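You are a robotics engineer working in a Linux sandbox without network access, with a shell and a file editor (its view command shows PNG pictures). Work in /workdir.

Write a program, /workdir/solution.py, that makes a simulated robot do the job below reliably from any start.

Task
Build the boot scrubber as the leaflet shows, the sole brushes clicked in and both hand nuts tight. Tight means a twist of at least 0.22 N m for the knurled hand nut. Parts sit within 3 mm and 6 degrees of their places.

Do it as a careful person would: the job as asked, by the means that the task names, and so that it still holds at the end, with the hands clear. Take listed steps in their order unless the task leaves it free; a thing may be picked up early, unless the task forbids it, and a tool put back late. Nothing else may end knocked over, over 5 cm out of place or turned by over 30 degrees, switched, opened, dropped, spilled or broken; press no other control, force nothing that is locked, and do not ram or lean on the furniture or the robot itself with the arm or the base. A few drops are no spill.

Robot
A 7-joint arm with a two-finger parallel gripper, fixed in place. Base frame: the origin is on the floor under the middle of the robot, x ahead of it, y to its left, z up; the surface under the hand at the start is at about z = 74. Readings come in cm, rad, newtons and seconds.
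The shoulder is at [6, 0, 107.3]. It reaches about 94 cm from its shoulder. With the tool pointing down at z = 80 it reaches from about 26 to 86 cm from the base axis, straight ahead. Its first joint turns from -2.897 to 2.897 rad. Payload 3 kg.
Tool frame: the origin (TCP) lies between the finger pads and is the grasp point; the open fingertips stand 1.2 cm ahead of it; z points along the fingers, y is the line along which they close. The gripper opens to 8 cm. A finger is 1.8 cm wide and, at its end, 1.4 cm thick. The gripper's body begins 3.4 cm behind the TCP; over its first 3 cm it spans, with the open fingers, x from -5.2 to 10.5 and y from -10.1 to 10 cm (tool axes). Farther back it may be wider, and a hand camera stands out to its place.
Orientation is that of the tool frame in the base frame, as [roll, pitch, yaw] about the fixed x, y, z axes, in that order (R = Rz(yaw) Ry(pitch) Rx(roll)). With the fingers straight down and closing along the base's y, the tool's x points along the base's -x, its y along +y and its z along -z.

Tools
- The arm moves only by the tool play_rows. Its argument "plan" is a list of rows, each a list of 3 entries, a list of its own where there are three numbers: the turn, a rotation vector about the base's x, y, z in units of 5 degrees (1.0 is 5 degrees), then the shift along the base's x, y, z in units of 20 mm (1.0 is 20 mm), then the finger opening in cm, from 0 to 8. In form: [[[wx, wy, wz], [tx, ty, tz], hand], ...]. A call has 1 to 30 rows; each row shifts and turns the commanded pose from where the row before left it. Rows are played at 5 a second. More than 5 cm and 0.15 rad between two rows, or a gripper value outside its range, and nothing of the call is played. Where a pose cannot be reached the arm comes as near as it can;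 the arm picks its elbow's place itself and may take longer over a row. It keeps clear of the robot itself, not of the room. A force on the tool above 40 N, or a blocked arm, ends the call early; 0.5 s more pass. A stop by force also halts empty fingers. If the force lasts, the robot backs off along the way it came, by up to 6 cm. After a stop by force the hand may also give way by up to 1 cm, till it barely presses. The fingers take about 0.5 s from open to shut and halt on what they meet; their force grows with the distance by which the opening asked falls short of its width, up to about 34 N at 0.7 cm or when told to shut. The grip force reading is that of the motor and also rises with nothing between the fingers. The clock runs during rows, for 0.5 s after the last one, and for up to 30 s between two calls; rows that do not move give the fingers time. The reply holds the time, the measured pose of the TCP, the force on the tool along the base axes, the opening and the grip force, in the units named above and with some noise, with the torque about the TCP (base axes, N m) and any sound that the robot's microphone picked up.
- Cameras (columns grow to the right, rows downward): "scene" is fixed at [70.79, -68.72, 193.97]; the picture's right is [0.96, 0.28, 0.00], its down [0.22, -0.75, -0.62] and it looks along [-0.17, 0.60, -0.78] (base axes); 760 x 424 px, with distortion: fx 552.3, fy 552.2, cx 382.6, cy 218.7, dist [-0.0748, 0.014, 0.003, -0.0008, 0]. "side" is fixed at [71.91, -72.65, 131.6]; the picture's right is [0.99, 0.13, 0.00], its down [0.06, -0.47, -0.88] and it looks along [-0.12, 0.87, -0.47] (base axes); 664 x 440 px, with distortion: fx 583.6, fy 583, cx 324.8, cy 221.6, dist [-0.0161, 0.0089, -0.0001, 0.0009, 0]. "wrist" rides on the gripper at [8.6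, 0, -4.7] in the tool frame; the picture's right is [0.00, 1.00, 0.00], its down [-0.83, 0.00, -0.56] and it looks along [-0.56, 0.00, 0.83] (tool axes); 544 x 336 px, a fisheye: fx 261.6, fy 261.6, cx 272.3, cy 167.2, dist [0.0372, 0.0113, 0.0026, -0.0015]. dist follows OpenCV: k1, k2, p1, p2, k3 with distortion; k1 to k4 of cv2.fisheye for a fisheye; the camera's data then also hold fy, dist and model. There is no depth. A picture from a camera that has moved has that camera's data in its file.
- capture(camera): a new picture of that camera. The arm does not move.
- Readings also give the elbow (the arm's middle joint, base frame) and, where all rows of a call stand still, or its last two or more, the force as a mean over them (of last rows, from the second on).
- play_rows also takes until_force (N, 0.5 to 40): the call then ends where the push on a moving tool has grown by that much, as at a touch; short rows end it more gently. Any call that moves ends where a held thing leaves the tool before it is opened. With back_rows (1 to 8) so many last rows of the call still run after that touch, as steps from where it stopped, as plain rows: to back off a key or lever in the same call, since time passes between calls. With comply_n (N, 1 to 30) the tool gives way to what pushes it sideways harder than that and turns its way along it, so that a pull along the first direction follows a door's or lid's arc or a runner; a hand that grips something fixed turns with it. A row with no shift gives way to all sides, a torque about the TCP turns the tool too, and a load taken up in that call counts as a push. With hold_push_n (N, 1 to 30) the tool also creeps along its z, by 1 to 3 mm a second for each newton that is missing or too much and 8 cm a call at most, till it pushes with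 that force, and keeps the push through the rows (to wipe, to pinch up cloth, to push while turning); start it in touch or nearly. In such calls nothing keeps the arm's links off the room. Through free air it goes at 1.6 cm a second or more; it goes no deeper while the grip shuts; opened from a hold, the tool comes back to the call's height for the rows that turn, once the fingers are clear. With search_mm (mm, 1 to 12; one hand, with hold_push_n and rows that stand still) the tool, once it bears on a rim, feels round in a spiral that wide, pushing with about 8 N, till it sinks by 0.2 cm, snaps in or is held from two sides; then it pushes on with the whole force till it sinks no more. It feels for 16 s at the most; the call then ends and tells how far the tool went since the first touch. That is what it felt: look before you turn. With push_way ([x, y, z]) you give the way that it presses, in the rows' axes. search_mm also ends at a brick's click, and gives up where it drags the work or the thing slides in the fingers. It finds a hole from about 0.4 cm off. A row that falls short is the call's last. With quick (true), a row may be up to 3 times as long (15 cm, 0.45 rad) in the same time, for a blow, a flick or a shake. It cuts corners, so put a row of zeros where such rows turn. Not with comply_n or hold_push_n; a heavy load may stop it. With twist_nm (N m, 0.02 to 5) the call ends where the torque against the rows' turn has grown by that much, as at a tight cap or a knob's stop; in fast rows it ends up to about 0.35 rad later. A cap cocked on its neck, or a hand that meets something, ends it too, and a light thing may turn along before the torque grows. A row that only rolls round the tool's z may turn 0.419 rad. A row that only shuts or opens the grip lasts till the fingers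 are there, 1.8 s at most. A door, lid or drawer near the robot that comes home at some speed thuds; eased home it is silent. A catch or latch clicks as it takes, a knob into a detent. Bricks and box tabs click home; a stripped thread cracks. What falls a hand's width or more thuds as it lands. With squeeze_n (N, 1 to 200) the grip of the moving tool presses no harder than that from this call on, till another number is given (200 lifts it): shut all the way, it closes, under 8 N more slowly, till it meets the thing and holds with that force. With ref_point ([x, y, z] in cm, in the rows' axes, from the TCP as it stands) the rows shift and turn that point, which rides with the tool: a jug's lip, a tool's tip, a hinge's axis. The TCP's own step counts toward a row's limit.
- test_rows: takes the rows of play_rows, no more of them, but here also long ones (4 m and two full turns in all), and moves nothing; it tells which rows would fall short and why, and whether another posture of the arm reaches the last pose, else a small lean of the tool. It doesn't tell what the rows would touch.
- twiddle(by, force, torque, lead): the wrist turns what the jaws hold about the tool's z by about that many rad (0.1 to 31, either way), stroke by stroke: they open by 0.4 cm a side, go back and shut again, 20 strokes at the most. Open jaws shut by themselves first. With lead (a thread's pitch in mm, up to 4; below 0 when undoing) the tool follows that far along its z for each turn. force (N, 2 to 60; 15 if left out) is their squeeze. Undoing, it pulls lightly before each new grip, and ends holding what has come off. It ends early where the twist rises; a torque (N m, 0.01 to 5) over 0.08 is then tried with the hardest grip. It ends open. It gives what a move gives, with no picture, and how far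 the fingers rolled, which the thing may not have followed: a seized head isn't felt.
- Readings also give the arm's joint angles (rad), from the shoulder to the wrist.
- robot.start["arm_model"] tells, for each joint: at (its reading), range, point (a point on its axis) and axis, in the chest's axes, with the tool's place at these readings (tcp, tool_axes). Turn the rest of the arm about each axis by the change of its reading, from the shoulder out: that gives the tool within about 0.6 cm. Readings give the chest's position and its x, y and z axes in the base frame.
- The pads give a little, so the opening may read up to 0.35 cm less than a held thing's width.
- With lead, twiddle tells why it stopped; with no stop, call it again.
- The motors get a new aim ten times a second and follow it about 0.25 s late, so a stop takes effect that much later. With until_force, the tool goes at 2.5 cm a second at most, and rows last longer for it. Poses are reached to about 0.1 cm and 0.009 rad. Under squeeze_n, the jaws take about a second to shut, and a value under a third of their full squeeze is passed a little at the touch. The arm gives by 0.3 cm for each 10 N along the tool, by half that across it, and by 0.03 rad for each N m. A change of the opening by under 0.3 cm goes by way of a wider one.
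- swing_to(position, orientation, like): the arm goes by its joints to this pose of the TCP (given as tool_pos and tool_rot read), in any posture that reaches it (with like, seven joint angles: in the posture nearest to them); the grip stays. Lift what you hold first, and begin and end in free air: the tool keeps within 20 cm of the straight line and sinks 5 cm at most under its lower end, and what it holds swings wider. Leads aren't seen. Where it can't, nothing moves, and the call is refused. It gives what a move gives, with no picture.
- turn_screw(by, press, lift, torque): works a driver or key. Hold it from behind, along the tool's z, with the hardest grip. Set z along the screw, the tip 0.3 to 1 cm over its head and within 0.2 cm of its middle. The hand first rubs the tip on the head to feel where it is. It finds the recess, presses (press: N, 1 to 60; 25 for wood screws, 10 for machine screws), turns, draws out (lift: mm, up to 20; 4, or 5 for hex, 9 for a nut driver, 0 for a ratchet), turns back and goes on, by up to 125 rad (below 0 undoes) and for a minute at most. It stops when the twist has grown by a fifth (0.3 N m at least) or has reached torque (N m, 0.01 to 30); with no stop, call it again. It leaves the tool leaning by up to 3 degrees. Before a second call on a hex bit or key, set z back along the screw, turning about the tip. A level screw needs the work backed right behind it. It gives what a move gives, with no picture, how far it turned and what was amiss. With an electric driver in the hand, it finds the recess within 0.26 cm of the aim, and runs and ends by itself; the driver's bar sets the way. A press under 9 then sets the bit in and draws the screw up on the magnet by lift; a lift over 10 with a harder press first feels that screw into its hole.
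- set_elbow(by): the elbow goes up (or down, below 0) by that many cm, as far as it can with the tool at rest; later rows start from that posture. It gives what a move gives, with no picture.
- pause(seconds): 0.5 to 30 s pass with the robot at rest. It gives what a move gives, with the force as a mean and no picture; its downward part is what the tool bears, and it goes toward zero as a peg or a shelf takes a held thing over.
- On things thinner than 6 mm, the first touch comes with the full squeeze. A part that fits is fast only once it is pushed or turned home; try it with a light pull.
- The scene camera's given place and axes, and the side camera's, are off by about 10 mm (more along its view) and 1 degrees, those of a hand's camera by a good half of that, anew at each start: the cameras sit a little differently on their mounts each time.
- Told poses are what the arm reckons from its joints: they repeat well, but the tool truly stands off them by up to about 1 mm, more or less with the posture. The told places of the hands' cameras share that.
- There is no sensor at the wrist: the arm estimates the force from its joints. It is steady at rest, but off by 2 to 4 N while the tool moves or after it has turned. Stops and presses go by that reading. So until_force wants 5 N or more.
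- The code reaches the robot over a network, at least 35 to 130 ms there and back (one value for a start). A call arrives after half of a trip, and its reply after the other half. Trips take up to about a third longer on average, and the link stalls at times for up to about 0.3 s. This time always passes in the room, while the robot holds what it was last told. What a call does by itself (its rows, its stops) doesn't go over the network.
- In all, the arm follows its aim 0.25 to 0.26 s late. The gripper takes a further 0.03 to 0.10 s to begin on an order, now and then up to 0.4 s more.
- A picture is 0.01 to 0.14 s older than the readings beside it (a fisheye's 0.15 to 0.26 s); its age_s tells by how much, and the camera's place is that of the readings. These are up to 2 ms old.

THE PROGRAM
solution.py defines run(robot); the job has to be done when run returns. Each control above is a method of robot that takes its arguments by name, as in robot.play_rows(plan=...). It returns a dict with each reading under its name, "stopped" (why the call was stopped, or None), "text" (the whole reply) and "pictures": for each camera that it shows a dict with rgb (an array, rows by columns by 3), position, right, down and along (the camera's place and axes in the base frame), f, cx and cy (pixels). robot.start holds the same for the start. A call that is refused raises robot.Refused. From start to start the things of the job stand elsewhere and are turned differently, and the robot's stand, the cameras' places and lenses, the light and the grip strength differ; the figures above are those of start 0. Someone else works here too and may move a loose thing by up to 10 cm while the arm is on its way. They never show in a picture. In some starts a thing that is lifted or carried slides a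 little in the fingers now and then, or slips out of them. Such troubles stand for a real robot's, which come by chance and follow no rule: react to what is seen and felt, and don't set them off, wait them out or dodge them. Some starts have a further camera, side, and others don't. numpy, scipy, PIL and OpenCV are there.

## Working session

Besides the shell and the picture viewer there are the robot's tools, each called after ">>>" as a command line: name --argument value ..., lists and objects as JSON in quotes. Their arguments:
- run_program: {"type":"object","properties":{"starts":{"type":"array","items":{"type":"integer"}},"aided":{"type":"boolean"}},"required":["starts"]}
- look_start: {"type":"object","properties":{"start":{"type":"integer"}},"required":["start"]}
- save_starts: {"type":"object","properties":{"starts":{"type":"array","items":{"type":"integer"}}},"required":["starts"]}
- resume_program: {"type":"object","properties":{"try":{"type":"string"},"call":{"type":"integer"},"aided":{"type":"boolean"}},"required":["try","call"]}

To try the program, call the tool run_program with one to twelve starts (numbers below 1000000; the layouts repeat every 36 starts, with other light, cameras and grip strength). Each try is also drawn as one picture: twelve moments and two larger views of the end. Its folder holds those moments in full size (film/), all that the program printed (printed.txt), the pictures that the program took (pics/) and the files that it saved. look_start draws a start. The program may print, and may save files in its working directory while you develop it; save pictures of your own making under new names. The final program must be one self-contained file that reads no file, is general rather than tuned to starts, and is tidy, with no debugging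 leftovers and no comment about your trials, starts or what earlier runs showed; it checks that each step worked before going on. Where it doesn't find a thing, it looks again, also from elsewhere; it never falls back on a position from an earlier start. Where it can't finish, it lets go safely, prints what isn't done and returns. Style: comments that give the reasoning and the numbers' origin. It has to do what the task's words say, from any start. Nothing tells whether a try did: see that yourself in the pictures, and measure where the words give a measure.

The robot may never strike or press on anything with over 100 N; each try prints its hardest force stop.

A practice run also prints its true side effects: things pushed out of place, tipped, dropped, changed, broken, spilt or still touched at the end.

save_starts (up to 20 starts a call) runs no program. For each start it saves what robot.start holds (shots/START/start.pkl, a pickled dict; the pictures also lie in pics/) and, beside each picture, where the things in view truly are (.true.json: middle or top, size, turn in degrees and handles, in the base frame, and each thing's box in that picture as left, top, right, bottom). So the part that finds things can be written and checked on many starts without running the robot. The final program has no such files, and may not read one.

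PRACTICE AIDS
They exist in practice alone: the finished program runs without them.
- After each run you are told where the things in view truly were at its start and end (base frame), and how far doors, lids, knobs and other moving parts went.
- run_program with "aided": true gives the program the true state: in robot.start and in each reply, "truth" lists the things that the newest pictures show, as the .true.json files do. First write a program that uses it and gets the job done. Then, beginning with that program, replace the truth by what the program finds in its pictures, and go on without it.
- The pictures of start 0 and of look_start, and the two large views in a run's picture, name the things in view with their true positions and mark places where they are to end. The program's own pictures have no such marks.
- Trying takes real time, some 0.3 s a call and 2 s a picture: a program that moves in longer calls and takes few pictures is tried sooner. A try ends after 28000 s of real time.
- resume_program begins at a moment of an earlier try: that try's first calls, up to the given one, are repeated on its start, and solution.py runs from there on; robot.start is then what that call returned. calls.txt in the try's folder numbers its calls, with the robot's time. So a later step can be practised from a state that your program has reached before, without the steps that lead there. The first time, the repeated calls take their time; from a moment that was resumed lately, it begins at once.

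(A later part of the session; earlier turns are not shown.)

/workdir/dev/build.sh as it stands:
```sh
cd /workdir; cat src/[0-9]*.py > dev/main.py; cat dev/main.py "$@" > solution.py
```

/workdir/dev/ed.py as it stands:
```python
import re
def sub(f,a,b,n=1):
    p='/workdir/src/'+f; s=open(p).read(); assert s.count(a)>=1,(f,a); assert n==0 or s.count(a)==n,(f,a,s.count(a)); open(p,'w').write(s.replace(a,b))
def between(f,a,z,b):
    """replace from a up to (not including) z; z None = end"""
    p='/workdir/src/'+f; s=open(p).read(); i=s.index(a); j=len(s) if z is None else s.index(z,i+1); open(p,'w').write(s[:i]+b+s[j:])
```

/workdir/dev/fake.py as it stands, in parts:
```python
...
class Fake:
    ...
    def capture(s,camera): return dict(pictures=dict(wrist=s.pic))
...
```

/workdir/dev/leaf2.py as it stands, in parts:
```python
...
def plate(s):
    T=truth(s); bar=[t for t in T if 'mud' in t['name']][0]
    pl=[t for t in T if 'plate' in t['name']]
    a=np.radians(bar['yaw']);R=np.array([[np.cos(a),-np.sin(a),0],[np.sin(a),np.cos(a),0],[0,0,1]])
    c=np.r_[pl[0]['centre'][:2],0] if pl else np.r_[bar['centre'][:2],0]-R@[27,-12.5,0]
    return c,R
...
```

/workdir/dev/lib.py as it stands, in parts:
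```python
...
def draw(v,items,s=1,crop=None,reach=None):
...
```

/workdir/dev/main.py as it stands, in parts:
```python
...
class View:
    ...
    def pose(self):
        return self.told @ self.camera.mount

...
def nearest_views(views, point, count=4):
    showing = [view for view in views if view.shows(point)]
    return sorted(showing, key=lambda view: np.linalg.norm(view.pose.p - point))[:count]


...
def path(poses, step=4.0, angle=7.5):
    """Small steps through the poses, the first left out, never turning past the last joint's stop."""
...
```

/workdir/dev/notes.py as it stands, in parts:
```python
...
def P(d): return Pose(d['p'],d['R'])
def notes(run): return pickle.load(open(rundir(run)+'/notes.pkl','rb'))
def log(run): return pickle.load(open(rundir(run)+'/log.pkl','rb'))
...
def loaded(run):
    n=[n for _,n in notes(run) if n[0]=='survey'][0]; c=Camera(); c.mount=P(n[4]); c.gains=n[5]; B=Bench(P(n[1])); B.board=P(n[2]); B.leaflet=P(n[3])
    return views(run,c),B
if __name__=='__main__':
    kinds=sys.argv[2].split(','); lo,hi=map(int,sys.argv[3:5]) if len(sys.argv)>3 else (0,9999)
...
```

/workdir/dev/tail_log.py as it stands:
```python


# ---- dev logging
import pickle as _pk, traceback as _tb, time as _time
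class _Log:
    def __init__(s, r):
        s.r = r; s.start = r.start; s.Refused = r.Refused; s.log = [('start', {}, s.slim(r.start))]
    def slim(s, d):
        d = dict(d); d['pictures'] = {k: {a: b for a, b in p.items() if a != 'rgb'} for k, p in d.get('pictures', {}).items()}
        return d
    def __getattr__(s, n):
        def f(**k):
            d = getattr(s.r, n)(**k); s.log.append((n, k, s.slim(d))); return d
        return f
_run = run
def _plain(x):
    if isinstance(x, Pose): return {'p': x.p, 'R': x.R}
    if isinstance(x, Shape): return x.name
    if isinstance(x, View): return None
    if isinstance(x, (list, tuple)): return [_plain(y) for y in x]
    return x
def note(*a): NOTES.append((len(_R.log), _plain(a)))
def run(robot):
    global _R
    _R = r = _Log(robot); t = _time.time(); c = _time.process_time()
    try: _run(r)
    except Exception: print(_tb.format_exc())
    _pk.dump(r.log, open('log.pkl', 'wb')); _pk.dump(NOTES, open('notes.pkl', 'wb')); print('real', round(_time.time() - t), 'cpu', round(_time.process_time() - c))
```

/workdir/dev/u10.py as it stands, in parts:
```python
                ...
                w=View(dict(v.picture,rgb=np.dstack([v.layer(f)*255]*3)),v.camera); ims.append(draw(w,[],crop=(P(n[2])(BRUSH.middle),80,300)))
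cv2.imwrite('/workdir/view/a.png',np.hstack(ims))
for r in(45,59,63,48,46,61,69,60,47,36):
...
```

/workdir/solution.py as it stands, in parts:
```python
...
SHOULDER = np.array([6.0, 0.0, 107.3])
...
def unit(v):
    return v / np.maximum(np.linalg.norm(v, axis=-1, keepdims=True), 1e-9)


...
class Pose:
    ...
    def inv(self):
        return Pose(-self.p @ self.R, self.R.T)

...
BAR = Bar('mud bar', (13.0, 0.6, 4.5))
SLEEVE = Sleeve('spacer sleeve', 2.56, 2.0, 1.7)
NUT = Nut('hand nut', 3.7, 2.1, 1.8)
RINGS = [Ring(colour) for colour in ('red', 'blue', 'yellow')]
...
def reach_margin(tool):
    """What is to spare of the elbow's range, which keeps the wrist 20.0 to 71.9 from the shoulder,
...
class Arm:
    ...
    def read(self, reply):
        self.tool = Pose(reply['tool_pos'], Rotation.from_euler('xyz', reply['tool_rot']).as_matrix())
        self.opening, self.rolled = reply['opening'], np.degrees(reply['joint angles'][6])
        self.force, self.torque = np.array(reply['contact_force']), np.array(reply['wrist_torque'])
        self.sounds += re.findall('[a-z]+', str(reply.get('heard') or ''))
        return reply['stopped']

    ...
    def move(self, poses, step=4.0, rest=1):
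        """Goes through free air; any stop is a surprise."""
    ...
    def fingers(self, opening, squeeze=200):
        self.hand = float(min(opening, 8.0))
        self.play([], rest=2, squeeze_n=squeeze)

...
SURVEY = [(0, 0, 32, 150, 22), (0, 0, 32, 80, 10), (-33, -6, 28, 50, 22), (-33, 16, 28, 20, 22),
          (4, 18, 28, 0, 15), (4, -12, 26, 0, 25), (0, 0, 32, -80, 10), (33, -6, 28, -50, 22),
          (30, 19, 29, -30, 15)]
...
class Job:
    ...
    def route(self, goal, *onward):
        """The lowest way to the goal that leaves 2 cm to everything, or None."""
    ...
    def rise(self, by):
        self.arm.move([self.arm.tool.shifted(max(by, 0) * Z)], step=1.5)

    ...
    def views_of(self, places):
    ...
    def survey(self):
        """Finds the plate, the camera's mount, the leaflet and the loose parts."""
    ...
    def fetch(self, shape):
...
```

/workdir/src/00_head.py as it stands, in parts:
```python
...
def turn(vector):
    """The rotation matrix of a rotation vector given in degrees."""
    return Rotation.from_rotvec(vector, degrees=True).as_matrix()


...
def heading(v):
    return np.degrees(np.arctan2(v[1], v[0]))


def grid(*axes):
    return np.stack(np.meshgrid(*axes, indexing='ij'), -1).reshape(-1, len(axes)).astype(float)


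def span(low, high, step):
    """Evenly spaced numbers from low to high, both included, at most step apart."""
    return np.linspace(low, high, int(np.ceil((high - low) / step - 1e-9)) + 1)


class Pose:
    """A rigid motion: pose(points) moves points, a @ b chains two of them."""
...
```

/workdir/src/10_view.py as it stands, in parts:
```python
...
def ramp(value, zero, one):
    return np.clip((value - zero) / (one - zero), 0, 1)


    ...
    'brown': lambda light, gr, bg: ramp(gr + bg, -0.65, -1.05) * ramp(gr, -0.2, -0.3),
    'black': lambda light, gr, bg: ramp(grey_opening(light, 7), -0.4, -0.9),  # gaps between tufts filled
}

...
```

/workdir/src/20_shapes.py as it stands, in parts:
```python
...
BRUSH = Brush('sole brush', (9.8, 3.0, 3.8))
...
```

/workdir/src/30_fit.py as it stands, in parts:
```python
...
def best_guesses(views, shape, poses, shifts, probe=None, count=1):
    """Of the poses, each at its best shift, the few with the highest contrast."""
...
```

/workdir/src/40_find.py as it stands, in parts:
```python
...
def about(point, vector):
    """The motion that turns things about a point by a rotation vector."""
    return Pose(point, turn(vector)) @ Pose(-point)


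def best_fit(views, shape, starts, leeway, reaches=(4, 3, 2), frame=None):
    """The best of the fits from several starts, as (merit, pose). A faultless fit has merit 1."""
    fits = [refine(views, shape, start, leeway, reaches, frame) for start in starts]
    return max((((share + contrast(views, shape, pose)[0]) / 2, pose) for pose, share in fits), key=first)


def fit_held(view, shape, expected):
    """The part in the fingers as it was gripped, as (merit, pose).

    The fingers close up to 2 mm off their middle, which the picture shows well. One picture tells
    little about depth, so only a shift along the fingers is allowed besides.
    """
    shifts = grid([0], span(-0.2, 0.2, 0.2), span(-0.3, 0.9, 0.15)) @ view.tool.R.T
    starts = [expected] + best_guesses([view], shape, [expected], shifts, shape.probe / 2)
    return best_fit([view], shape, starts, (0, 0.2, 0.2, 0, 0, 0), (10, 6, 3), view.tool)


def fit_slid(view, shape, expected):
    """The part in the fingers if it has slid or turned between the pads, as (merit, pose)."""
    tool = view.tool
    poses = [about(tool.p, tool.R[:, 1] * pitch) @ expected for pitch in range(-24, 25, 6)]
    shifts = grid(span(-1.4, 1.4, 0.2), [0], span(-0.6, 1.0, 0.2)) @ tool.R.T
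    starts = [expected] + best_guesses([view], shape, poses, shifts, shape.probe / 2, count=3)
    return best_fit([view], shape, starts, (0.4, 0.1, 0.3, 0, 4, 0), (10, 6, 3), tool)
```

```bash
cd /workdir/dev && cat > e1.py <<'E'
from ed import *
sub('10_view.py',"""    'black': lambda light, gr, bg: ramp(grey_opening(light, 7), -0.4, -0.9),  # gaps between tufts filled
""","""    # The opening fills the gaps between tufts; the plate is as dark as they are, but green.
    'black': lambda light, gr, bg: ramp(grey_opening(light + 2 * (gr - bg).clip(0), 7), -0.3, -0.8),
""")
between('40_find.py','def fit_held',None,'''def fit_held(view, shape, expected):
    """The part in the fingers, as (merit, pose), if it is turned as it was gripped.

    The fingers close up to 2 mm off their middle, and its weight may have drawn it down.
    """
    shifts = grid(span(-0.2, 0.2, 0.2), span(-3, 0.3, 0.15)) @ [view.tool.R[:, 1], Z]
    starts = [expected] + best_guesses([view], shape, [expected], shifts, shape.probe / 2)
    level = Pose(view.tool.p, turn(Z * heading(view.tool.R[:, 1])))
    return best_fit([view], shape, starts, (0.2, 0.1, 0.2, 0, 0, 0), (10, 6, 3), level)


def fit_slid(view, shape, expected):
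    """The part in the fingers if it has turned between the pads, as (merit, pose)."""
    tool = view.tool
    poses = [about(tool.p, tool.R[:, 1] * pitch) @ expected for pitch in range(-24, 25, 6)]
    shifts = grid(span(-1.4, 1.4, 0.2), [0], span(-0.6, 1.0, 0.2)) @ tool.R.T
    starts = [expected] + best_guesses([view], shape, poses, shifts, shape.probe / 2, count=3)
    return best_fit([view], shape, starts, (0.4, 0.1, 0.3, 0, 4, 0), (10, 6, 3), tool)


''')
E
python e1.py; sh build.sh; cat > v2.py <<'E'
from notes import *
# seat checks and brush stock merits with the present features
for run in sys.argv[1:]:
    V,B=loaded(run); out=[]
    for i,n in notes(run):
        if n[0]=='check' and n[1]=='sole brush':
            v=[v for v in V if v.i<i][-1]; m,p=best_fit([v],BRUSH,[P(n[2])],(.1,.1,.5,0,0,0),(6,4,2)); out.append(f'{n[3]:.2f}>{m:.2f}')
        if n[0]=='close' and n[1]=='sole brush':
            v=[v for v in V if v.i<i][-1]; m,p=best_fit([v],BRUSH,[P(n[3])],(0.5, 0.5, 0.04, 0.3, 0.3, 5), (9, 5, 3)); out.append(f'c{n[2]:.2f}>{m:.2f}')
    print(run,*out)
E
python v2.py 014_start36 014_start48 014_start60 014_start61 014_start63 014_start69 014_start45 014_start59
```

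```text
014_start36 c0.73>0.80 0.52>0.66 c0.67>0.83 0.53>0.72 c0.73>0.71 0.40>0.49 c0.37>0.39 c0.58>0.62 c0.66>0.74 0.48>0.56
014_start48 c0.65>0.76 0.32>0.51 c0.71>0.66 0.33>0.55 c0.59>0.55 0.29>0.44 c0.67>0.69 0.50>0.61
014_start60 c0.71>0.72 0.23>0.45 0.60>0.71 c0.67>0.75 0.40>0.60 c0.72>0.64 c0.72>0.77 0.45>0.65 c0.82>0.71 c0.72>0.69 0.30>0.37
014_start61 c0.73>0.64 0.37>0.60 c0.73>0.77 0.37>0.58 c0.62>0.61 0.23>0.46 0.26>0.72 c0.67>0.66 c0.83>0.87
014_start63 c0.73>0.75 c0.73>0.69 0.46>0.67 c0.88>0.78 0.36>0.56 c0.57>0.54 c0.68>0.59 0.35>0.51 c0.71>0.75 c0.84>0.82 0.40>0.57
014_start69 c0.68>0.71 0.53>0.66 c0.81>0.77 0.46>0.58 c0.59>0.59 c0.72>0.74 0.30>0.48 c0.42>0.43 c0.71>0.75 0.39>0.51
014_start45 c0.82>0.79 0.29>0.53 c0.69>0.77 0.31>0.51 c0.54>0.53 c0.68>0.59 c0.00>0.00 c0.77>0.77 c0.64>0.67
014_start59 c0.67>0.61 0.54>0.70 c0.76>0.80 c0.71>0.69 0.38>0.60 c0.69>0.74 c0.69>0.73 0.35>0.53
```

```bash
cd /workdir/dev && cat > tail_mess.py <<'E'


# ---- dev: drop parts on purpose so that the recovery can be practised
def mess(robot, shapes, seed=0):
    job = Job(robot); job.survey(); arm = job.arm
    rng = np.random.default_rng(int(abs(job.bench.plate.p[0]) * 3) + seed)
    for shape in shapes:
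        try:
            try: job.fetch(shape)
            except Regrip: pass
            start = arm.tool
            for _ in range(12):
                to = start.p + unit((job.bench.plate.p - start.p) * [1, 1, 0]) * rng.uniform(0, 8) + Z * rng.uniform(3, 10)
                goal = Pose(to, start.R @ turn(Y * rng.uniform(25, 70)) @ turn(X * rng.uniform(-40, 40)))
                way = job.route(goal) if reach_margin(goal) > 1 else None
                if way:
                    arm.move(way); break
            arm.fingers(8); job.held = None
            job.rise(4)
        except Failed as why:
            print('mess', shape.name, why); job.held = None
            try: arm.fingers(arm.opening + 1); job.rise(8)
            except Failed: pass
    return job
E
cat > tail_mess1.py <<'E'
def run(robot):
    job = mess(robot, [SLEEVE, NUT, BRUSH, RINGS[0], SLEEVE, NUT, BRUSH, RINGS[1], BAR])
    note('messed')
    job.views_of(SURVEY)
    note('looked')
    truth = robot.capture(camera='scene').get('truth') or []
    for t in truth:
        if t.get('tilt', 0) > 25:
            print(t['name'], t['centre'], t['tilt'])
            x, y, _ = job.bench.plate.inv(t['centre'])
            yaw = heading(np.array(t['centre']) - SHOULDER) - heading(job.bench.plate.R[:, 1])
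            job.views_of([(x, y, 22, yaw + side, 15) for side in (-60, 60)])
E
sh build.sh dev/tail_mess.py dev/tail_mess1.py dev/tail_log.py; python -c "import ast;ast.parse(open('/workdir/solution.py').read())"
```

```text
(no output)
```

>>> run_program --starts '[1,3,9,12,15,23,27,36]' --aided true

```text
start 1: the program ran to its end; ended at 265 s after 167 calls; force stops 0; side effects: bs nut0 on the floor; picture: runs/015_start1/film.png
truly, at the start (base frame, cm): spacer sleeve middle [32.8, 39.5, 75.6], turned -159.0 degrees; bristle ring middle [13.6, 60.4, 75.2], turned 129.0 degrees; bristle ring middle [42.2, 51.6, 75.7], turned -128.0 degrees; bristle ring middle [41.4, 67.6, 75.2], turned -153.0 degrees; spacer sleeve middle [52.8, 14.3, 75.6], turned 89.0 degrees; bristle ring middle [21.5, 40.9, 75.8], turned -112.0 degrees; bristle ring middle [7.8, 44.8, 75.8], turned -21.0 degrees; bristle ring middle [14.7, 34.4, 75.7], turned -29.0 degrees; mud bar middle [53.7, 0.0, 76.8], turned -45.0 degrees; sole brush middle [70.7, 26.7, 75.9], turned -47.0 degrees; sole brush middle [67.2, 16.8, 76.5], turned 143.0 degrees; sole brush middle [65.8, 5.0, 76.5], turned -45.0 degrees; sole brush middle [61.4, 0.6, 76.5], turned -45.0 degrees; knurled hand nut middle [78.7, 12.5, 75.6], turned 131.0 degrees; knurled hand nut middle [45.4, 1.6, 75.0], turned -14.0 degrees; boot scrubber plate middle [43.5, 27.9, 80.3], turned -45.0 degrees
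truly, at the end (base frame, cm): spacer sleeve middle [41.1, 29.5, 76.6], turned -125.0 degrees; bristle ring middle [13.6, 60.4, 75.2], turned 129.0 degrees; bristle ring middle [42.2, 51.6, 75.7], turned -128.0 degrees; bristle ring middle [41.4, 67.6, 75.2], turned -153.0 degrees; spacer sleeve middle [53.4, 23.6, 76.7], turned 172.0 degrees; bristle ring middle [20.1, 38.9, 75.8], turned -124.0 degrees; bristle ring middle [8.5, 37.4, 75.2], turned -9.0 degrees; bristle ring middle [14.7, 34.4, 75.7], turned -29.0 degrees; mud bar middle [53.7, 0.1, 76.8], turned -45.0 degrees; sole brush middle [70.7, 26.7, 75.9], turned -47.0 degrees; sole brush middle [57.1, 21.5, 78.3], turned 140.0 degrees; sole brush middle [58.8, 10.7, 76.1], turned -65.0 degrees; sole brush middle [61.4, 0.6, 76.5], turned -45.0 degrees; knurled hand nut middle [0.9, -228.5, 1.9], turned -64.0 degrees; knurled hand nut middle [45.4, 1.6, 75.0], turned -14.0 degrees; boot scrubber plate middle [43.5, 27.9, 80.3], turned -45.0 degrees
mess hand nut the fingers cannot get at one
mess mud bar the arm stopped on its way (stopped in row 5: the held thing left the tool; the commanded pose is now the measured one)
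spacer sleeve [41.1, 29.5, 76.6] 90
spacer sleeve [53.4, 23.6, 76.7] 90
sole brush [58.8, 10.7, 76.1] 95
knurled hand nut [0.9, -228.5, 1.9] 90
A view is left out: there is no way for the hand to get there.
A view is left out: there is no way for the hand to get there.
real 252 cpu 44

start 3: the program ran to its end; ended at 269 s after 182 calls; force stops 0; side effects: none; picture: runs/015_start3/film.png
truly, at the start (base frame, cm): spacer sleeve middle [68.2, -46.8, 75.0], turned -43.0 degrees; bristle ring middle [46.1, -3.4, 75.8], turned 39.0 degrees; bristle ring middle [61.8, -3.3, 75.6], turned -139.0 degrees; bristle ring middle [30.7, 24.1, 75.2], turned -77.0 degrees; spacer sleeve middle [35.2, -36.5, 75.6], turned 111.0 degrees; bristle ring middle [47.9, 26.4, 75.2], turned 129.0 degrees; bristle ring middle [52.4, 15.3, 75.8], turned -166.0 degrees; bristle ring middle [36.7, 7.2, 75.8], turned -96.0 degrees; mud bar middle [33.0, -48.0, 76.8], turned -90.0 degrees; sole brush middle [59.8, -37.1, 76.5], turned 173.0 degrees; sole brush middle [51.3, -53.0, 76.5], turned -90.0 degrees; sole brush middle [45.1, -53.0, 76.5], turned -90.0 degrees; sole brush middle [38.9, -53.0, 76.5], turned -90.0 degrees; knurled hand nut middle [59.5, -61.7, 75.0], turned -174.0 degrees; knurled hand nut middle [46.7, -36.9, 75.6], turned -9.0 degrees; boot scrubber plate middle [45.5, -21.0, 80.3], turned -90.0 degrees
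truly, at the end (base frame, cm): spacer sleeve middle [54.8, -43.0, 75.8], turned -90.0 degrees; bristle ring middle [46.1, -3.4, 75.8], turned 39.0 degrees; bristle ring middle [61.8, -3.3, 75.6], turned -139.0 degrees; bristle ring middle [30.7, 24.1, 75.2], turned -77.0 degrees; spacer sleeve middle [35.6, -39.3, 75.6], turned -138.0 degrees; bristle ring middle [45.3, 21.2, 75.2], turned 136.0 degrees; bristle ring middle [54.4, 9.3, 75.8], turned -138.0 degrees; bristle ring middle [36.7, 7.2, 75.8], turned -96.0 degrees; mud bar middle [34.5, -42.2, 76.4], turned -72.0 degrees; sole brush middle [52.3, -38.3, 76.1], turned 180.0 degrees; sole brush middle [51.3, -53.0, 76.5], turned -90.0 degrees; sole brush middle [45.1, -53.0, 76.5], turned -90.0 degrees; sole brush middle [36.8, -53.2, 76.1], turned -109.0 degrees; knurled hand nut middle [59.5, -61.7, 75.0], turned -174.0 degrees; knurled hand nut middle [45.9, -44.7, 75.6], turned -22.0 degrees; boot scrubber plate middle [45.5, -21.0, 80.3], turned -90.0 degrees
mess hand nut the fingers closed to 0.0 cm
mess hand nut it is not where it was seen
spacer sleeve [54.8, -43.0, 75.8] 90
spacer sleeve [35.6, -39.3, 75.6] 180
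mud bar [34.5, -42.2, 76.4] 80
sole brush [52.3, -38.3, 76.1] 95
sole brush [36.8, -53.2, 76.1] 95
real 239 cpu 28

start 9: the program ran to its end; ended at 270 s after 186 calls; force stops 0; side effects: bs blue0 on the floor; picture: runs/015_start9/film.png
truly, at the start (base frame, cm): spacer sleeve middle [58.4, -6.1, 75.0], turned 83.0 degrees; bristle ring middle [32.1, 55.2, 75.8], turned 20.0 degrees; bristle ring middle [25.3, 49.1, 75.8], turned -59.0 degrees; bristle ring middle [19.4, 35.4, 75.6], turned 78.0 degrees; spacer sleeve middle [70.5, 0.1, 75.6], turned 106.0 degrees; bristle ring middle [33.2, 38.7, 75.8], turned 95.0 degrees; bristle ring middle [43.4, 56.7, 75.8], turned -147.0 degrees; bristle ring middle [27.8, 27.7, 75.6], turned -66.0 degrees; mud bar middle [64.3, -3.5, 76.8], turned -45.0 degrees; sole brush middle [86.5, 15.3, 76.3], turned 160.0 degrees; sole brush middle [95.1, 6.0, 75.9], turned -136.0 degrees; sole brush middle [73.3, 20.1, 76.5], turned -144.0 degrees; sole brush middle [78.8, 5.0, 76.5], turned -56.0 degrees; knurled hand nut middle [62.7, 4.7, 75.6], turned 40.0 degrees; knurled hand nut middle [79.9, -8.4, 75.0], turned 130.0 degrees; polishing cloth middle [26.6, 73.2, 75.8], its own corners [[19.3, 71.4, 74.3], [28.3, 69.3, 74.3], [39.6, 71.0, 74.3], [20.1, 75.2, 76.8]], 36% lying open
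truly, at the end (base frame, cm): spacer sleeve middle [59.0, -5.7, 75.2], turned 156.0 degrees; bristle ring middle [31.6, 48.5, 75.8], turned 19.0 degrees; bristle ring middle [38.7, -4.8, 1.2], turned -71.0 degrees; bristle ring middle [19.4, 35.4, 75.6], turned 78.0 degrees; spacer sleeve middle [73.3, 3.2, 75.8], turned 35.0 degrees; bristle ring middle [33.2, 38.8, 75.8], turned 95.0 degrees; bristle ring middle [43.4, 56.7, 75.8], turned -147.0 degrees; bristle ring middle [27.8, 27.7, 75.6], turned -66.0 degrees; mud bar middle [57.3, -2.1, 75.8], turned -25.0 degrees; sole brush middle [86.5, 15.3, 76.3], turned 160.0 degrees; sole brush middle [95.1, 6.0, 75.9], turned -136.0 degrees; sole brush middle [66.5, 14.0, 76.1], turned -131.0 degrees; sole brush middle [78.8, 5.0, 76.5], turned -56.0 degrees; knurled hand nut middle [57.0, 4.6, 75.6], turned 37.0 degrees; knurled hand nut middle [70.3, 1.0, 75.6], turned -27.0 degrees; boot scrubber plate middle [54.1, 24.4, 80.3], turned -45.0 degrees
mess hand nut it is not where it was seen
mess sole brush the fingers did not get down beside it (stopped in row 7: the force on the tool changed by as much as was asked; the commanded pose now lies on the row's line, as far along as the tool got)
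spacer sleeve [59.0, -5.7, 75.2] 90
bristle ring [38.7, -4.8, 1.2] 180
spacer sleeve [73.3, 3.2, 75.8] 90
mud bar [57.3, -2.1, 75.8] 67
sole brush [66.5, 14.0, 76.1] 95
knurled hand nut [70.3, 1.0, 75.6] 180
real 240 cpu 20

start 12: the program ran to its end; ended at 278 s after 182 calls; force stops 0; side effects: none; picture: runs/015_start12/film.png
truly, at the start (base frame, cm): spacer sleeve middle [65.4, -4.1, 75.0], turned -86.0 degrees; bristle ring middle [45.1, 26.7, 75.8], turned 31.0 degrees; bristle ring middle [56.1, 12.4, 75.8], turned 54.0 degrees; bristle ring middle [29.4, 26.5, 75.6], turned 105.0 degrees; spacer sleeve middle [79.2, -37.4, 75.0], turned -26.0 degrees; bristle ring middle [41.9, 12.2, 75.8], turned -168.0 degrees; bristle ring middle [56.6, 22.0, 75.8], turned -40.0 degrees; bristle ring middle [28.5, 6.9, 75.6], turned 36.0 degrees; mud bar middle [33.0, -38.0, 76.8], turned -90.0 degrees; sole brush middle [58.4, -49.2, 76.5], turned 104.0 degrees; sole brush middle [47.5, -47.5, 76.5], turned -12.0 degrees; sole brush middle [30.1, -47.5, 76.5], turned -176.0 degrees; sole brush middle [38.9, -43.0, 76.5], turned -90.0 degrees; knurled hand nut middle [57.5, -36.1, 75.6], turned -101.0 degrees; knurled hand nut middle [30.9, -26.8, 75.6], turned 107.0 degrees; boot scrubber plate middle [45.5, -11.0, 80.3], turned -90.0 degrees
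truly, at the end (base frame, cm): spacer sleeve middle [64.8, -13.2, 75.2], turned -49.0 degrees; bristle ring middle [46.4, 22.4, 75.8], turned 45.0 degrees; bristle ring middle [52.7, 6.1, 75.8], turned 39.0 degrees; bristle ring middle [29.4, 26.5, 75.6], turned 105.0 degrees; spacer sleeve middle [80.0, -37.7, 75.0], turned -34.0 degrees; bristle ring middle [41.9, 12.2, 75.8], turned -168.0 degrees; bristle ring middle [56.6, 22.0, 75.8], turned -40.0 degrees; bristle ring middle [28.5, 6.9, 75.6], turned 36.0 degrees; mud bar middle [30.4, -28.5, 75.1], turned -93.0 degrees; sole brush middle [62.6, -51.2, 75.5], turned 88.0 degrees; sole brush middle [49.2, -38.1, 76.5], turned -8.0 degrees; sole brush middle [30.1, -47.5, 76.5], turned -176.0 degrees; sole brush middle [38.9, -43.0, 76.5], turned -90.0 degrees; knurled hand nut middle [49.7, -25.7, 75.6], turned -168.0 degrees; knurled hand nut middle [41.0, -27.0, 75.6], turned -11.0 degrees; boot scrubber plate middle [45.5, -11.0, 80.3], turned -90.0 degrees
mess sole brush it is not where it was seen
spacer sleeve [64.8, -13.2, 75.2] 90
mud bar [30.4, -28.5, 75.1] 114
sole brush [62.6, -51.2, 75.5] 95
knurled hand nut [49.7, -25.7, 75.6] 180
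knurled hand nut [41.0, -27.0, 75.6] 180
real 252 cpu 27

start 15: the program ran to its end; ended at 287 s after 196 calls; force stops 0; side effects: bs spacer0 on the floor; picture: runs/015_start15/film.png
truly, at the start (base frame, cm): spacer sleeve middle [42.4, -31.7, 75.0], turned -145.0 degrees; bristle ring middle [51.6, 43.9, 75.8], turned -120.0 degrees; bristle ring middle [64.5, 30.5, 75.8], turned 79.0 degrees; bristle ring middle [36.7, 41.9, 75.8], turned 149.0 degrees; spacer sleeve middle [68.1, 12.0, 75.0], turned 162.0 degrees; bristle ring middle [52.1, 33.4, 75.8], turned 8.0 degrees; bristle ring middle [43.6, 55.1, 75.2], turned -87.0 degrees; bristle ring middle [32.7, 27.2, 75.5], turned -46.0 degrees; mud bar middle [38.0, -18.0, 76.8], turned -90.0 degrees; sole brush middle [79.3, -22.2, 75.9], turned -49.0 degrees; sole brush middle [62.0, -29.5, 76.5], turned -87.0 degrees; sole brush middle [51.2, -32.6, 75.9], turned 173.0 degrees; sole brush middle [63.0, -12.5, 76.5], turned 77.0 degrees; knurled hand nut middle [52.3, -16.8, 75.6], turned -114.0 degrees; knurled hand nut middle [30.6, 13.3, 75.0], turned 36.0 degrees; boot scrubber plate middle [50.5, 9.0, 80.3], turned -90.0 degrees
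truly, at the end (base frame, cm): spacer sleeve middle [88.4, -184.0, 1.2], turned -10.0 degrees; bristle ring middle [51.6, 43.9, 75.8], turned -120.0 degrees; bristle ring middle [64.5, 30.5, 75.8], turned 79.0 degrees; bristle ring middle [36.7, 41.9, 75.8], turned 149.0 degrees; spacer sleeve middle [68.4, 9.8, 75.2], turned 5.0 degrees; bristle ring middle [48.1, 32.8, 75.8], turned -9.0 degrees; bristle ring middle [45.3, 47.6, 75.8], turned -67.0 degrees; bristle ring middle [32.7, 27.2, 75.5], turned -46.0 degrees; mud bar middle [40.1, -11.0, 75.6], turned -95.0 degrees; sole brush middle [78.5, -10.7, 75.9], turned -81.0 degrees; sole brush middle [62.0, -29.5, 76.5], turned -87.0 degrees; sole brush middle [44.9, -30.5, 76.0], turned -147.0 degrees; sole brush middle [63.0, -12.5, 76.5], turned 77.0 degrees; knurled hand nut middle [53.4, -4.8, 76.4], turned -143.0 degrees; knurled hand nut middle [20.5, -8.8, 5.6], turned 29.0 degrees; boot scrubber plate middle [50.5, 9.0, 80.3], turned -90.0 degrees
spacer sleeve [88.4, -184.0, 1.2] 90
A view is left out: there is no way for the hand to get there.
A view is left out: there is no way for the hand to get there.
spacer sleeve [68.4, 9.8, 75.2] 90
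mud bar [40.1, -11.0, 75.6] 106
sole brush [78.5, -10.7, 75.9] 180
sole brush [44.9, -30.5, 76.0] 87
knurled hand nut [53.4, -4.8, 76.4] 90
knurled hand nut [20.5, -8.8, 5.6] 180
real 298 cpu 17

start 23: the program ran to its end; ended at 270 s after 181 calls; force stops 0; side effects: bs sole2 on the floor; picture: runs/015_start23/film.png
truly, at the start (base frame, cm): spacer sleeve middle [72.3, 32.1, 75.6], turned -46.0 degrees; bristle ring middle [32.0, 49.6, 75.8], turned 97.0 degrees; bristle ring middle [39.7, 57.3, 75.8], turned -155.0 degrees; bristle ring middle [15.3, 51.5, 75.8], turned 180.0 degrees; spacer sleeve middle [77.4, 33.7, 75.0], turned 112.0 degrees; bristle ring middle [37.7, 70.6, 75.6], turned -176.0 degrees; bristle ring middle [21.8, 69.1, 75.2], turned -12.0 degrees; bristle ring middle [23.3, 37.7, 75.5], turned -162.0 degrees; mud bar middle [60.8, 7.1, 76.8], turned -45.0 degrees; sole brush middle [81.9, 15.8, 76.5], turned 102.0 degrees; sole brush middle [88.3, 26.7, 75.9], turned -66.0 degrees; sole brush middle [45.2, 15.1, 75.9], turned -44.0 degrees; sole brush middle [77.4, 8.3, 76.5], turned -65.0 degrees; knurled hand nut middle [68.6, 21.8, 75.6], turned -131.0 degrees; knurled hand nut middle [55.2, 16.1, 75.6], turned -13.0 degrees; boot scrubber plate middle [50.6, 35.0, 80.3], turned -45.0 degrees
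truly, at the end (base frame, cm): spacer sleeve middle [74.4, 27.0, 75.6], turned -47.0 degrees; bristle ring middle [32.9, 49.3, 77.5], turned 104.0 degrees; bristle ring middle [40.4, 52.0, 75.8], turned -158.0 degrees; bristle ring middle [15.3, 51.5, 75.8], turned 180.0 degrees; spacer sleeve middle [77.5, 33.6, 75.0], turned 111.0 degrees; bristle ring middle [37.7, 70.6, 75.6], turned -176.0 degrees; bristle ring middle [21.8, 69.1, 75.2], turned -12.0 degrees; bristle ring middle [23.3, 37.7, 75.5], turned -162.0 degrees; mud bar middle [64.5, 10.9, 74.9], turned -47.0 degrees; sole brush middle [78.9, 15.8, 76.5], turned 129.0 degrees; sole brush middle [88.3, 26.7, 75.9], turned -66.0 degrees; sole brush middle [42.1, 2.3, 1.5], turned 63.0 degrees; sole brush middle [77.4, 8.3, 76.5], turned -65.0 degrees; knurled hand nut middle [66.5, 21.9, 75.6], turned 158.0 degrees; knurled hand nut middle [54.9, 12.5, 75.6], turned 162.0 degrees; boot scrubber plate middle [50.6, 35.0, 80.3], turned -45.0 degrees
bristle ring [32.9, 49.3, 77.5] 90
mud bar [64.5, 10.9, 74.9] 90
sole brush [42.1, 2.3, 1.5] 95
knurled hand nut [66.5, 21.9, 75.6] 180
real 252 cpu 22

start 27: the program ran to its end; ended at 277 s after 184 calls; force stops 0; side effects: bs nut1 is still touched; picture: runs/015_start27/film.png
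truly, at the start (base frame, cm): spacer sleeve middle [64.4, 2.3, 75.0], turned -95.0 degrees; bristle ring middle [30.0, 54.9, 75.5], turned -71.0 degrees; bristle ring middle [53.6, 32.3, 75.8], turned 90.0 degrees; bristle ring middle [42.0, 57.9, 75.2], turned 52.0 degrees; spacer sleeve middle [42.3, -9.1, 75.6], turned 50.0 degrees; bristle ring middle [64.3, 37.1, 75.2], turned -10.0 degrees; bristle ring middle [47.1, 46.6, 75.8], turned 62.0 degrees; bristle ring middle [31.4, 42.0, 75.8], turned -108.0 degrees; mud bar middle [33.0, -13.0, 76.8], turned -90.0 degrees; sole brush middle [59.6, -18.5, 76.5], turned -86.0 degrees; sole brush middle [51.5, -20.8, 76.5], turned -118.0 degrees; sole brush middle [40.0, -28.2, 75.9], turned 4.0 degrees; sole brush middle [38.9, -18.0, 76.5], turned -90.0 degrees; knurled hand nut middle [61.9, -8.5, 75.6], turned -143.0 degrees; knurled hand nut middle [27.1, -8.7, 75.0], turned -93.0 degrees; boot scrubber plate middle [45.5, 14.0, 80.3], turned -90.0 degrees
truly, at the end (base frame, cm): spacer sleeve middle [61.2, 5.9, 75.4], turned -137.0 degrees; bristle ring middle [32.4, 48.5, 75.8], turned -78.0 degrees; bristle ring middle [49.3, 29.8, 75.8], turned 95.0 degrees; bristle ring middle [42.0, 57.9, 75.2], turned 52.0 degrees; spacer sleeve middle [41.3, -5.6, 75.6], turned 42.0 degrees; bristle ring middle [64.3, 37.1, 75.2], turned -10.0 degrees; bristle ring middle [47.1, 46.6, 75.8], turned 62.0 degrees; bristle ring middle [31.4, 41.7, 75.8], turned -110.0 degrees; mud bar middle [36.9, -5.6, 74.9], turned -97.0 degrees; sole brush middle [58.2, -7.5, 76.1], turned -82.0 degrees; sole brush middle [45.6, -19.7, 76.5], turned -133.0 degrees; sole brush middle [40.0, -28.2, 75.9], turned 4.0 degrees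; sole brush middle [38.9, -18.0, 76.5], turned -90.0 degrees; knurled hand nut middle [64.2, 0.9, 75.0], turned 15.0 degrees; knurled hand nut middle [10.0, 3.4, 15.6], turned -85.0 degrees; leaflet middle [80.4, 9.3, 87.3], turned -99.0 degrees
spacer sleeve [61.2, 5.9, 75.4] 158
mud bar [36.9, -5.6, 74.9] 90
sole brush [58.2, -7.5, 76.1] 95
knurled hand nut [64.2, 0.9, 75.0] 180
knurled hand nut [10.0, 3.4, 15.6] 161
A view is left out: there is no way for the hand to get there.
A view is left out: there is no way for the hand to get there.
real 278 cpu 28

start 36: the program ran to its end; ended at 293 s after 177 calls; force stops 0; side effects: bs nut1 on the floor; picture: runs/015_start36/film.png
truly, at the start (base frame, cm): spacer sleeve middle [63.6, -3.6, 75.6], turned 172.0 degrees; bristle ring middle [30.4, 41.0, 75.8], turned -45.0 degrees; bristle ring middle [49.5, 42.4, 75.8], turned 50.0 degrees; bristle ring middle [19.9, 34.3, 75.8], turned -79.0 degrees; spacer sleeve middle [90.4, 3.3, 75.4], turned 84.0 degrees; bristle ring middle [40.9, 37.2, 75.8], turned -68.0 degrees; bristle ring middle [56.6, 55.6, 75.2], turned 152.0 degrees; bristle ring middle [37.5, 47.2, 75.8], turned -161.0 degrees; mud bar middle [64.3, -10.6, 76.8], turned -45.0 degrees; sole brush middle [79.7, 17.7, 75.9], turned 133.0 degrees; sole brush middle [80.8, -1.2, 76.5], turned -45.0 degrees; sole brush middle [57.0, -9.2, 75.9], turned 134.0 degrees; sole brush middle [72.1, -10.0, 76.5], turned -45.0 degrees; knurled hand nut middle [69.9, 26.3, 75.0], turned -108.0 degrees; knurled hand nut middle [83.0, -11.7, 75.0], turned -95.0 degrees; boot scrubber plate middle [54.1, 17.3, 80.3], turned -45.0 degrees
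truly, at the end (base frame, cm): spacer sleeve middle [60.6, -4.5, 75.8], turned 37.0 degrees; bristle ring middle [30.4, 41.0, 75.8], turned -45.0 degrees; bristle ring middle [46.0, 40.5, 75.8], turned 38.0 degrees; bristle ring middle [19.9, 34.3, 75.8], turned -79.0 degrees; spacer sleeve middle [100.8, 17.8, 75.0], turned 162.0 degrees; bristle ring middle [32.6, 36.3, 77.0], turned -147.0 degrees; bristle ring middle [56.6, 55.6, 75.2], turned 152.0 degrees; bristle ring middle [37.5, 47.2, 75.8], turned -161.0 degrees; mud bar middle [64.3, -10.7, 76.9], turned -45.0 degrees; sole brush middle [79.7, 17.7, 75.9], turned 133.0 degrees; sole brush middle [77.2, 4.6, 76.5], turned -31.0 degrees; sole brush middle [57.0, -9.2, 75.9], turned 134.0 degrees; sole brush middle [65.4, -5.1, 76.5], turned -74.0 degrees; knurled hand nut middle [59.1, 27.1, 77.3], turned -50.0 degrees; knurled hand nut middle [156.4, -64.9, 1.9], turned -134.0 degrees; boot scrubber plate middle [54.1, 17.3, 80.3], turned -45.0 degrees
mess mud bar the fingers did not get down beside it (stopped in row 7: the force on the tool changed by as much as was asked; the commanded pose now lies on the row's line, as far along as the tool got)
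spacer sleeve [60.6, -4.5, 75.8] 90
bristle ring [32.6, 36.3, 77.0] 150
knurled hand nut [59.1, 27.1, 77.3] 90
knurled hand nut [156.4, -64.9, 1.9] 90
A view is left out: there is no way for the hand to get there.
A view is left out: there is no way for the hand to get there.
real 275 cpu 43
```

```bash
cd /workdir/dev && cat mont.py; cat > v3.py <<'E'
from notes import *
def cases():
    for run in sorted(glob.glob('/workdir/runs/015_*')):
        run=os.path.basename(run); V,B=loaded(run); N=notes(run); a=[i for i,n in N if n[0]=='messed'][0]; b=[i for i,n in N if n[0]=='looked'][0]
        T=log(run)[b][2]['truth']
        yield run,V,B,a,b,T
if __name__=='__main__':
    ims=[]
    for run,V,B,a,b,T in cases():
        for t in T:
            if t.get('tilt',0)>25 and t['centre'][2]>70 and any(k in t['name'] for k in sys.argv[1].split(',')):
                c=np.array(t['centre'])
                for v in nearest_views([v for v in V if v.i>b],c,2):
                    h=max(t['size'])*.75*262/np.linalg.norm(c-v.pose.p)+8
                    im=draw(v,[],crop=(c,h,190)); cv2.putText(im,f"{run[9:]} {t['tilt']}",(2,12),0,.45,(0,0,255)); ims.append(im)
    ims+=[ims[0]*0]*(-len(ims)%8); cv2.imwrite('/workdir/view/a.png',np.vstack([np.hstack(ims[i:i+8]) for i in range(0,len(ims),8)]))
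E
python v3.py sleeve,mud
```

```text
import sys,cv2,numpy as np
def mont(fs,out,cols=2,s=1.0,label=True):
    ims=[]
    for f in fs:
        im=cv2.imread(f) if isinstance(f,str) else f
        if s!=1: im=cv2.resize(im,None,fx=s,fy=s,interpolation=cv2.INTER_CUBIC if s>1 else cv2.INTER_AREA)
        if isinstance(f,str) and label: cv2.putText(im,f.split('/')[-1][:9],(3,14),0,.5,(0,255,255),1)
        ims.append(im)
    h=max(i.shape[0] for i in ims);w=max(i.shape[1] for i in ims)
    rows=(len(ims)+cols-1)//cols
    M=np.zeros((rows*h,cols*w,3),np.uint8)
    for k,i in enumerate(ims): M[k//cols*h:k//cols*h+i.shape[0],k%cols*w:k%cols*w+i.shape[1]]=i
    cv2.imwrite('/workdir/view/'+out+'.png',M)
if __name__=='__main__': mont(sys.argv[4:],sys.argv[1],int(sys.argv[2]),float(sys.argv[3]))
```

View /workdir/view/a.png

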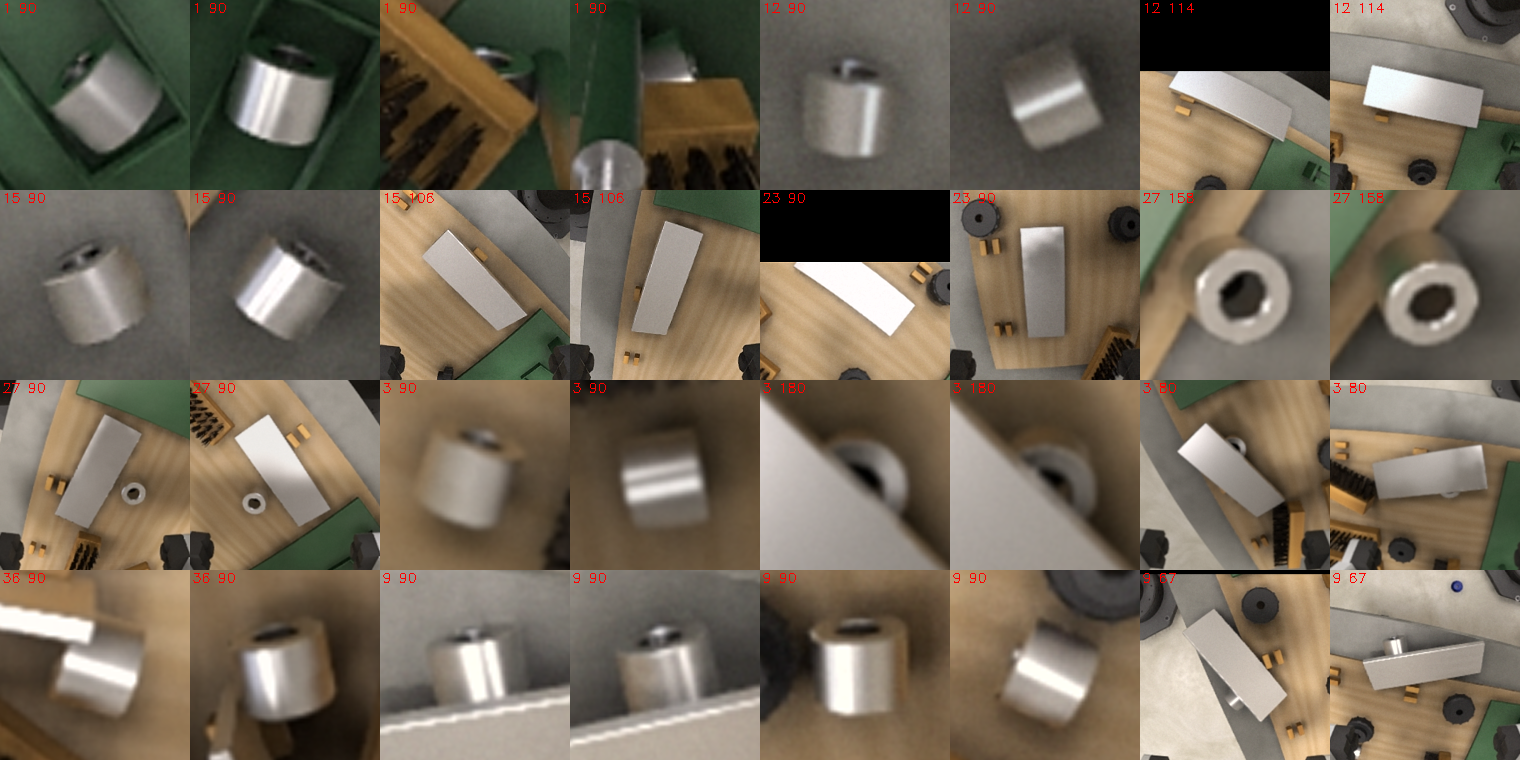

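```bash
cd /workdir/dev && python v3.py brush,nut,ring
```

```text
(no output)
```

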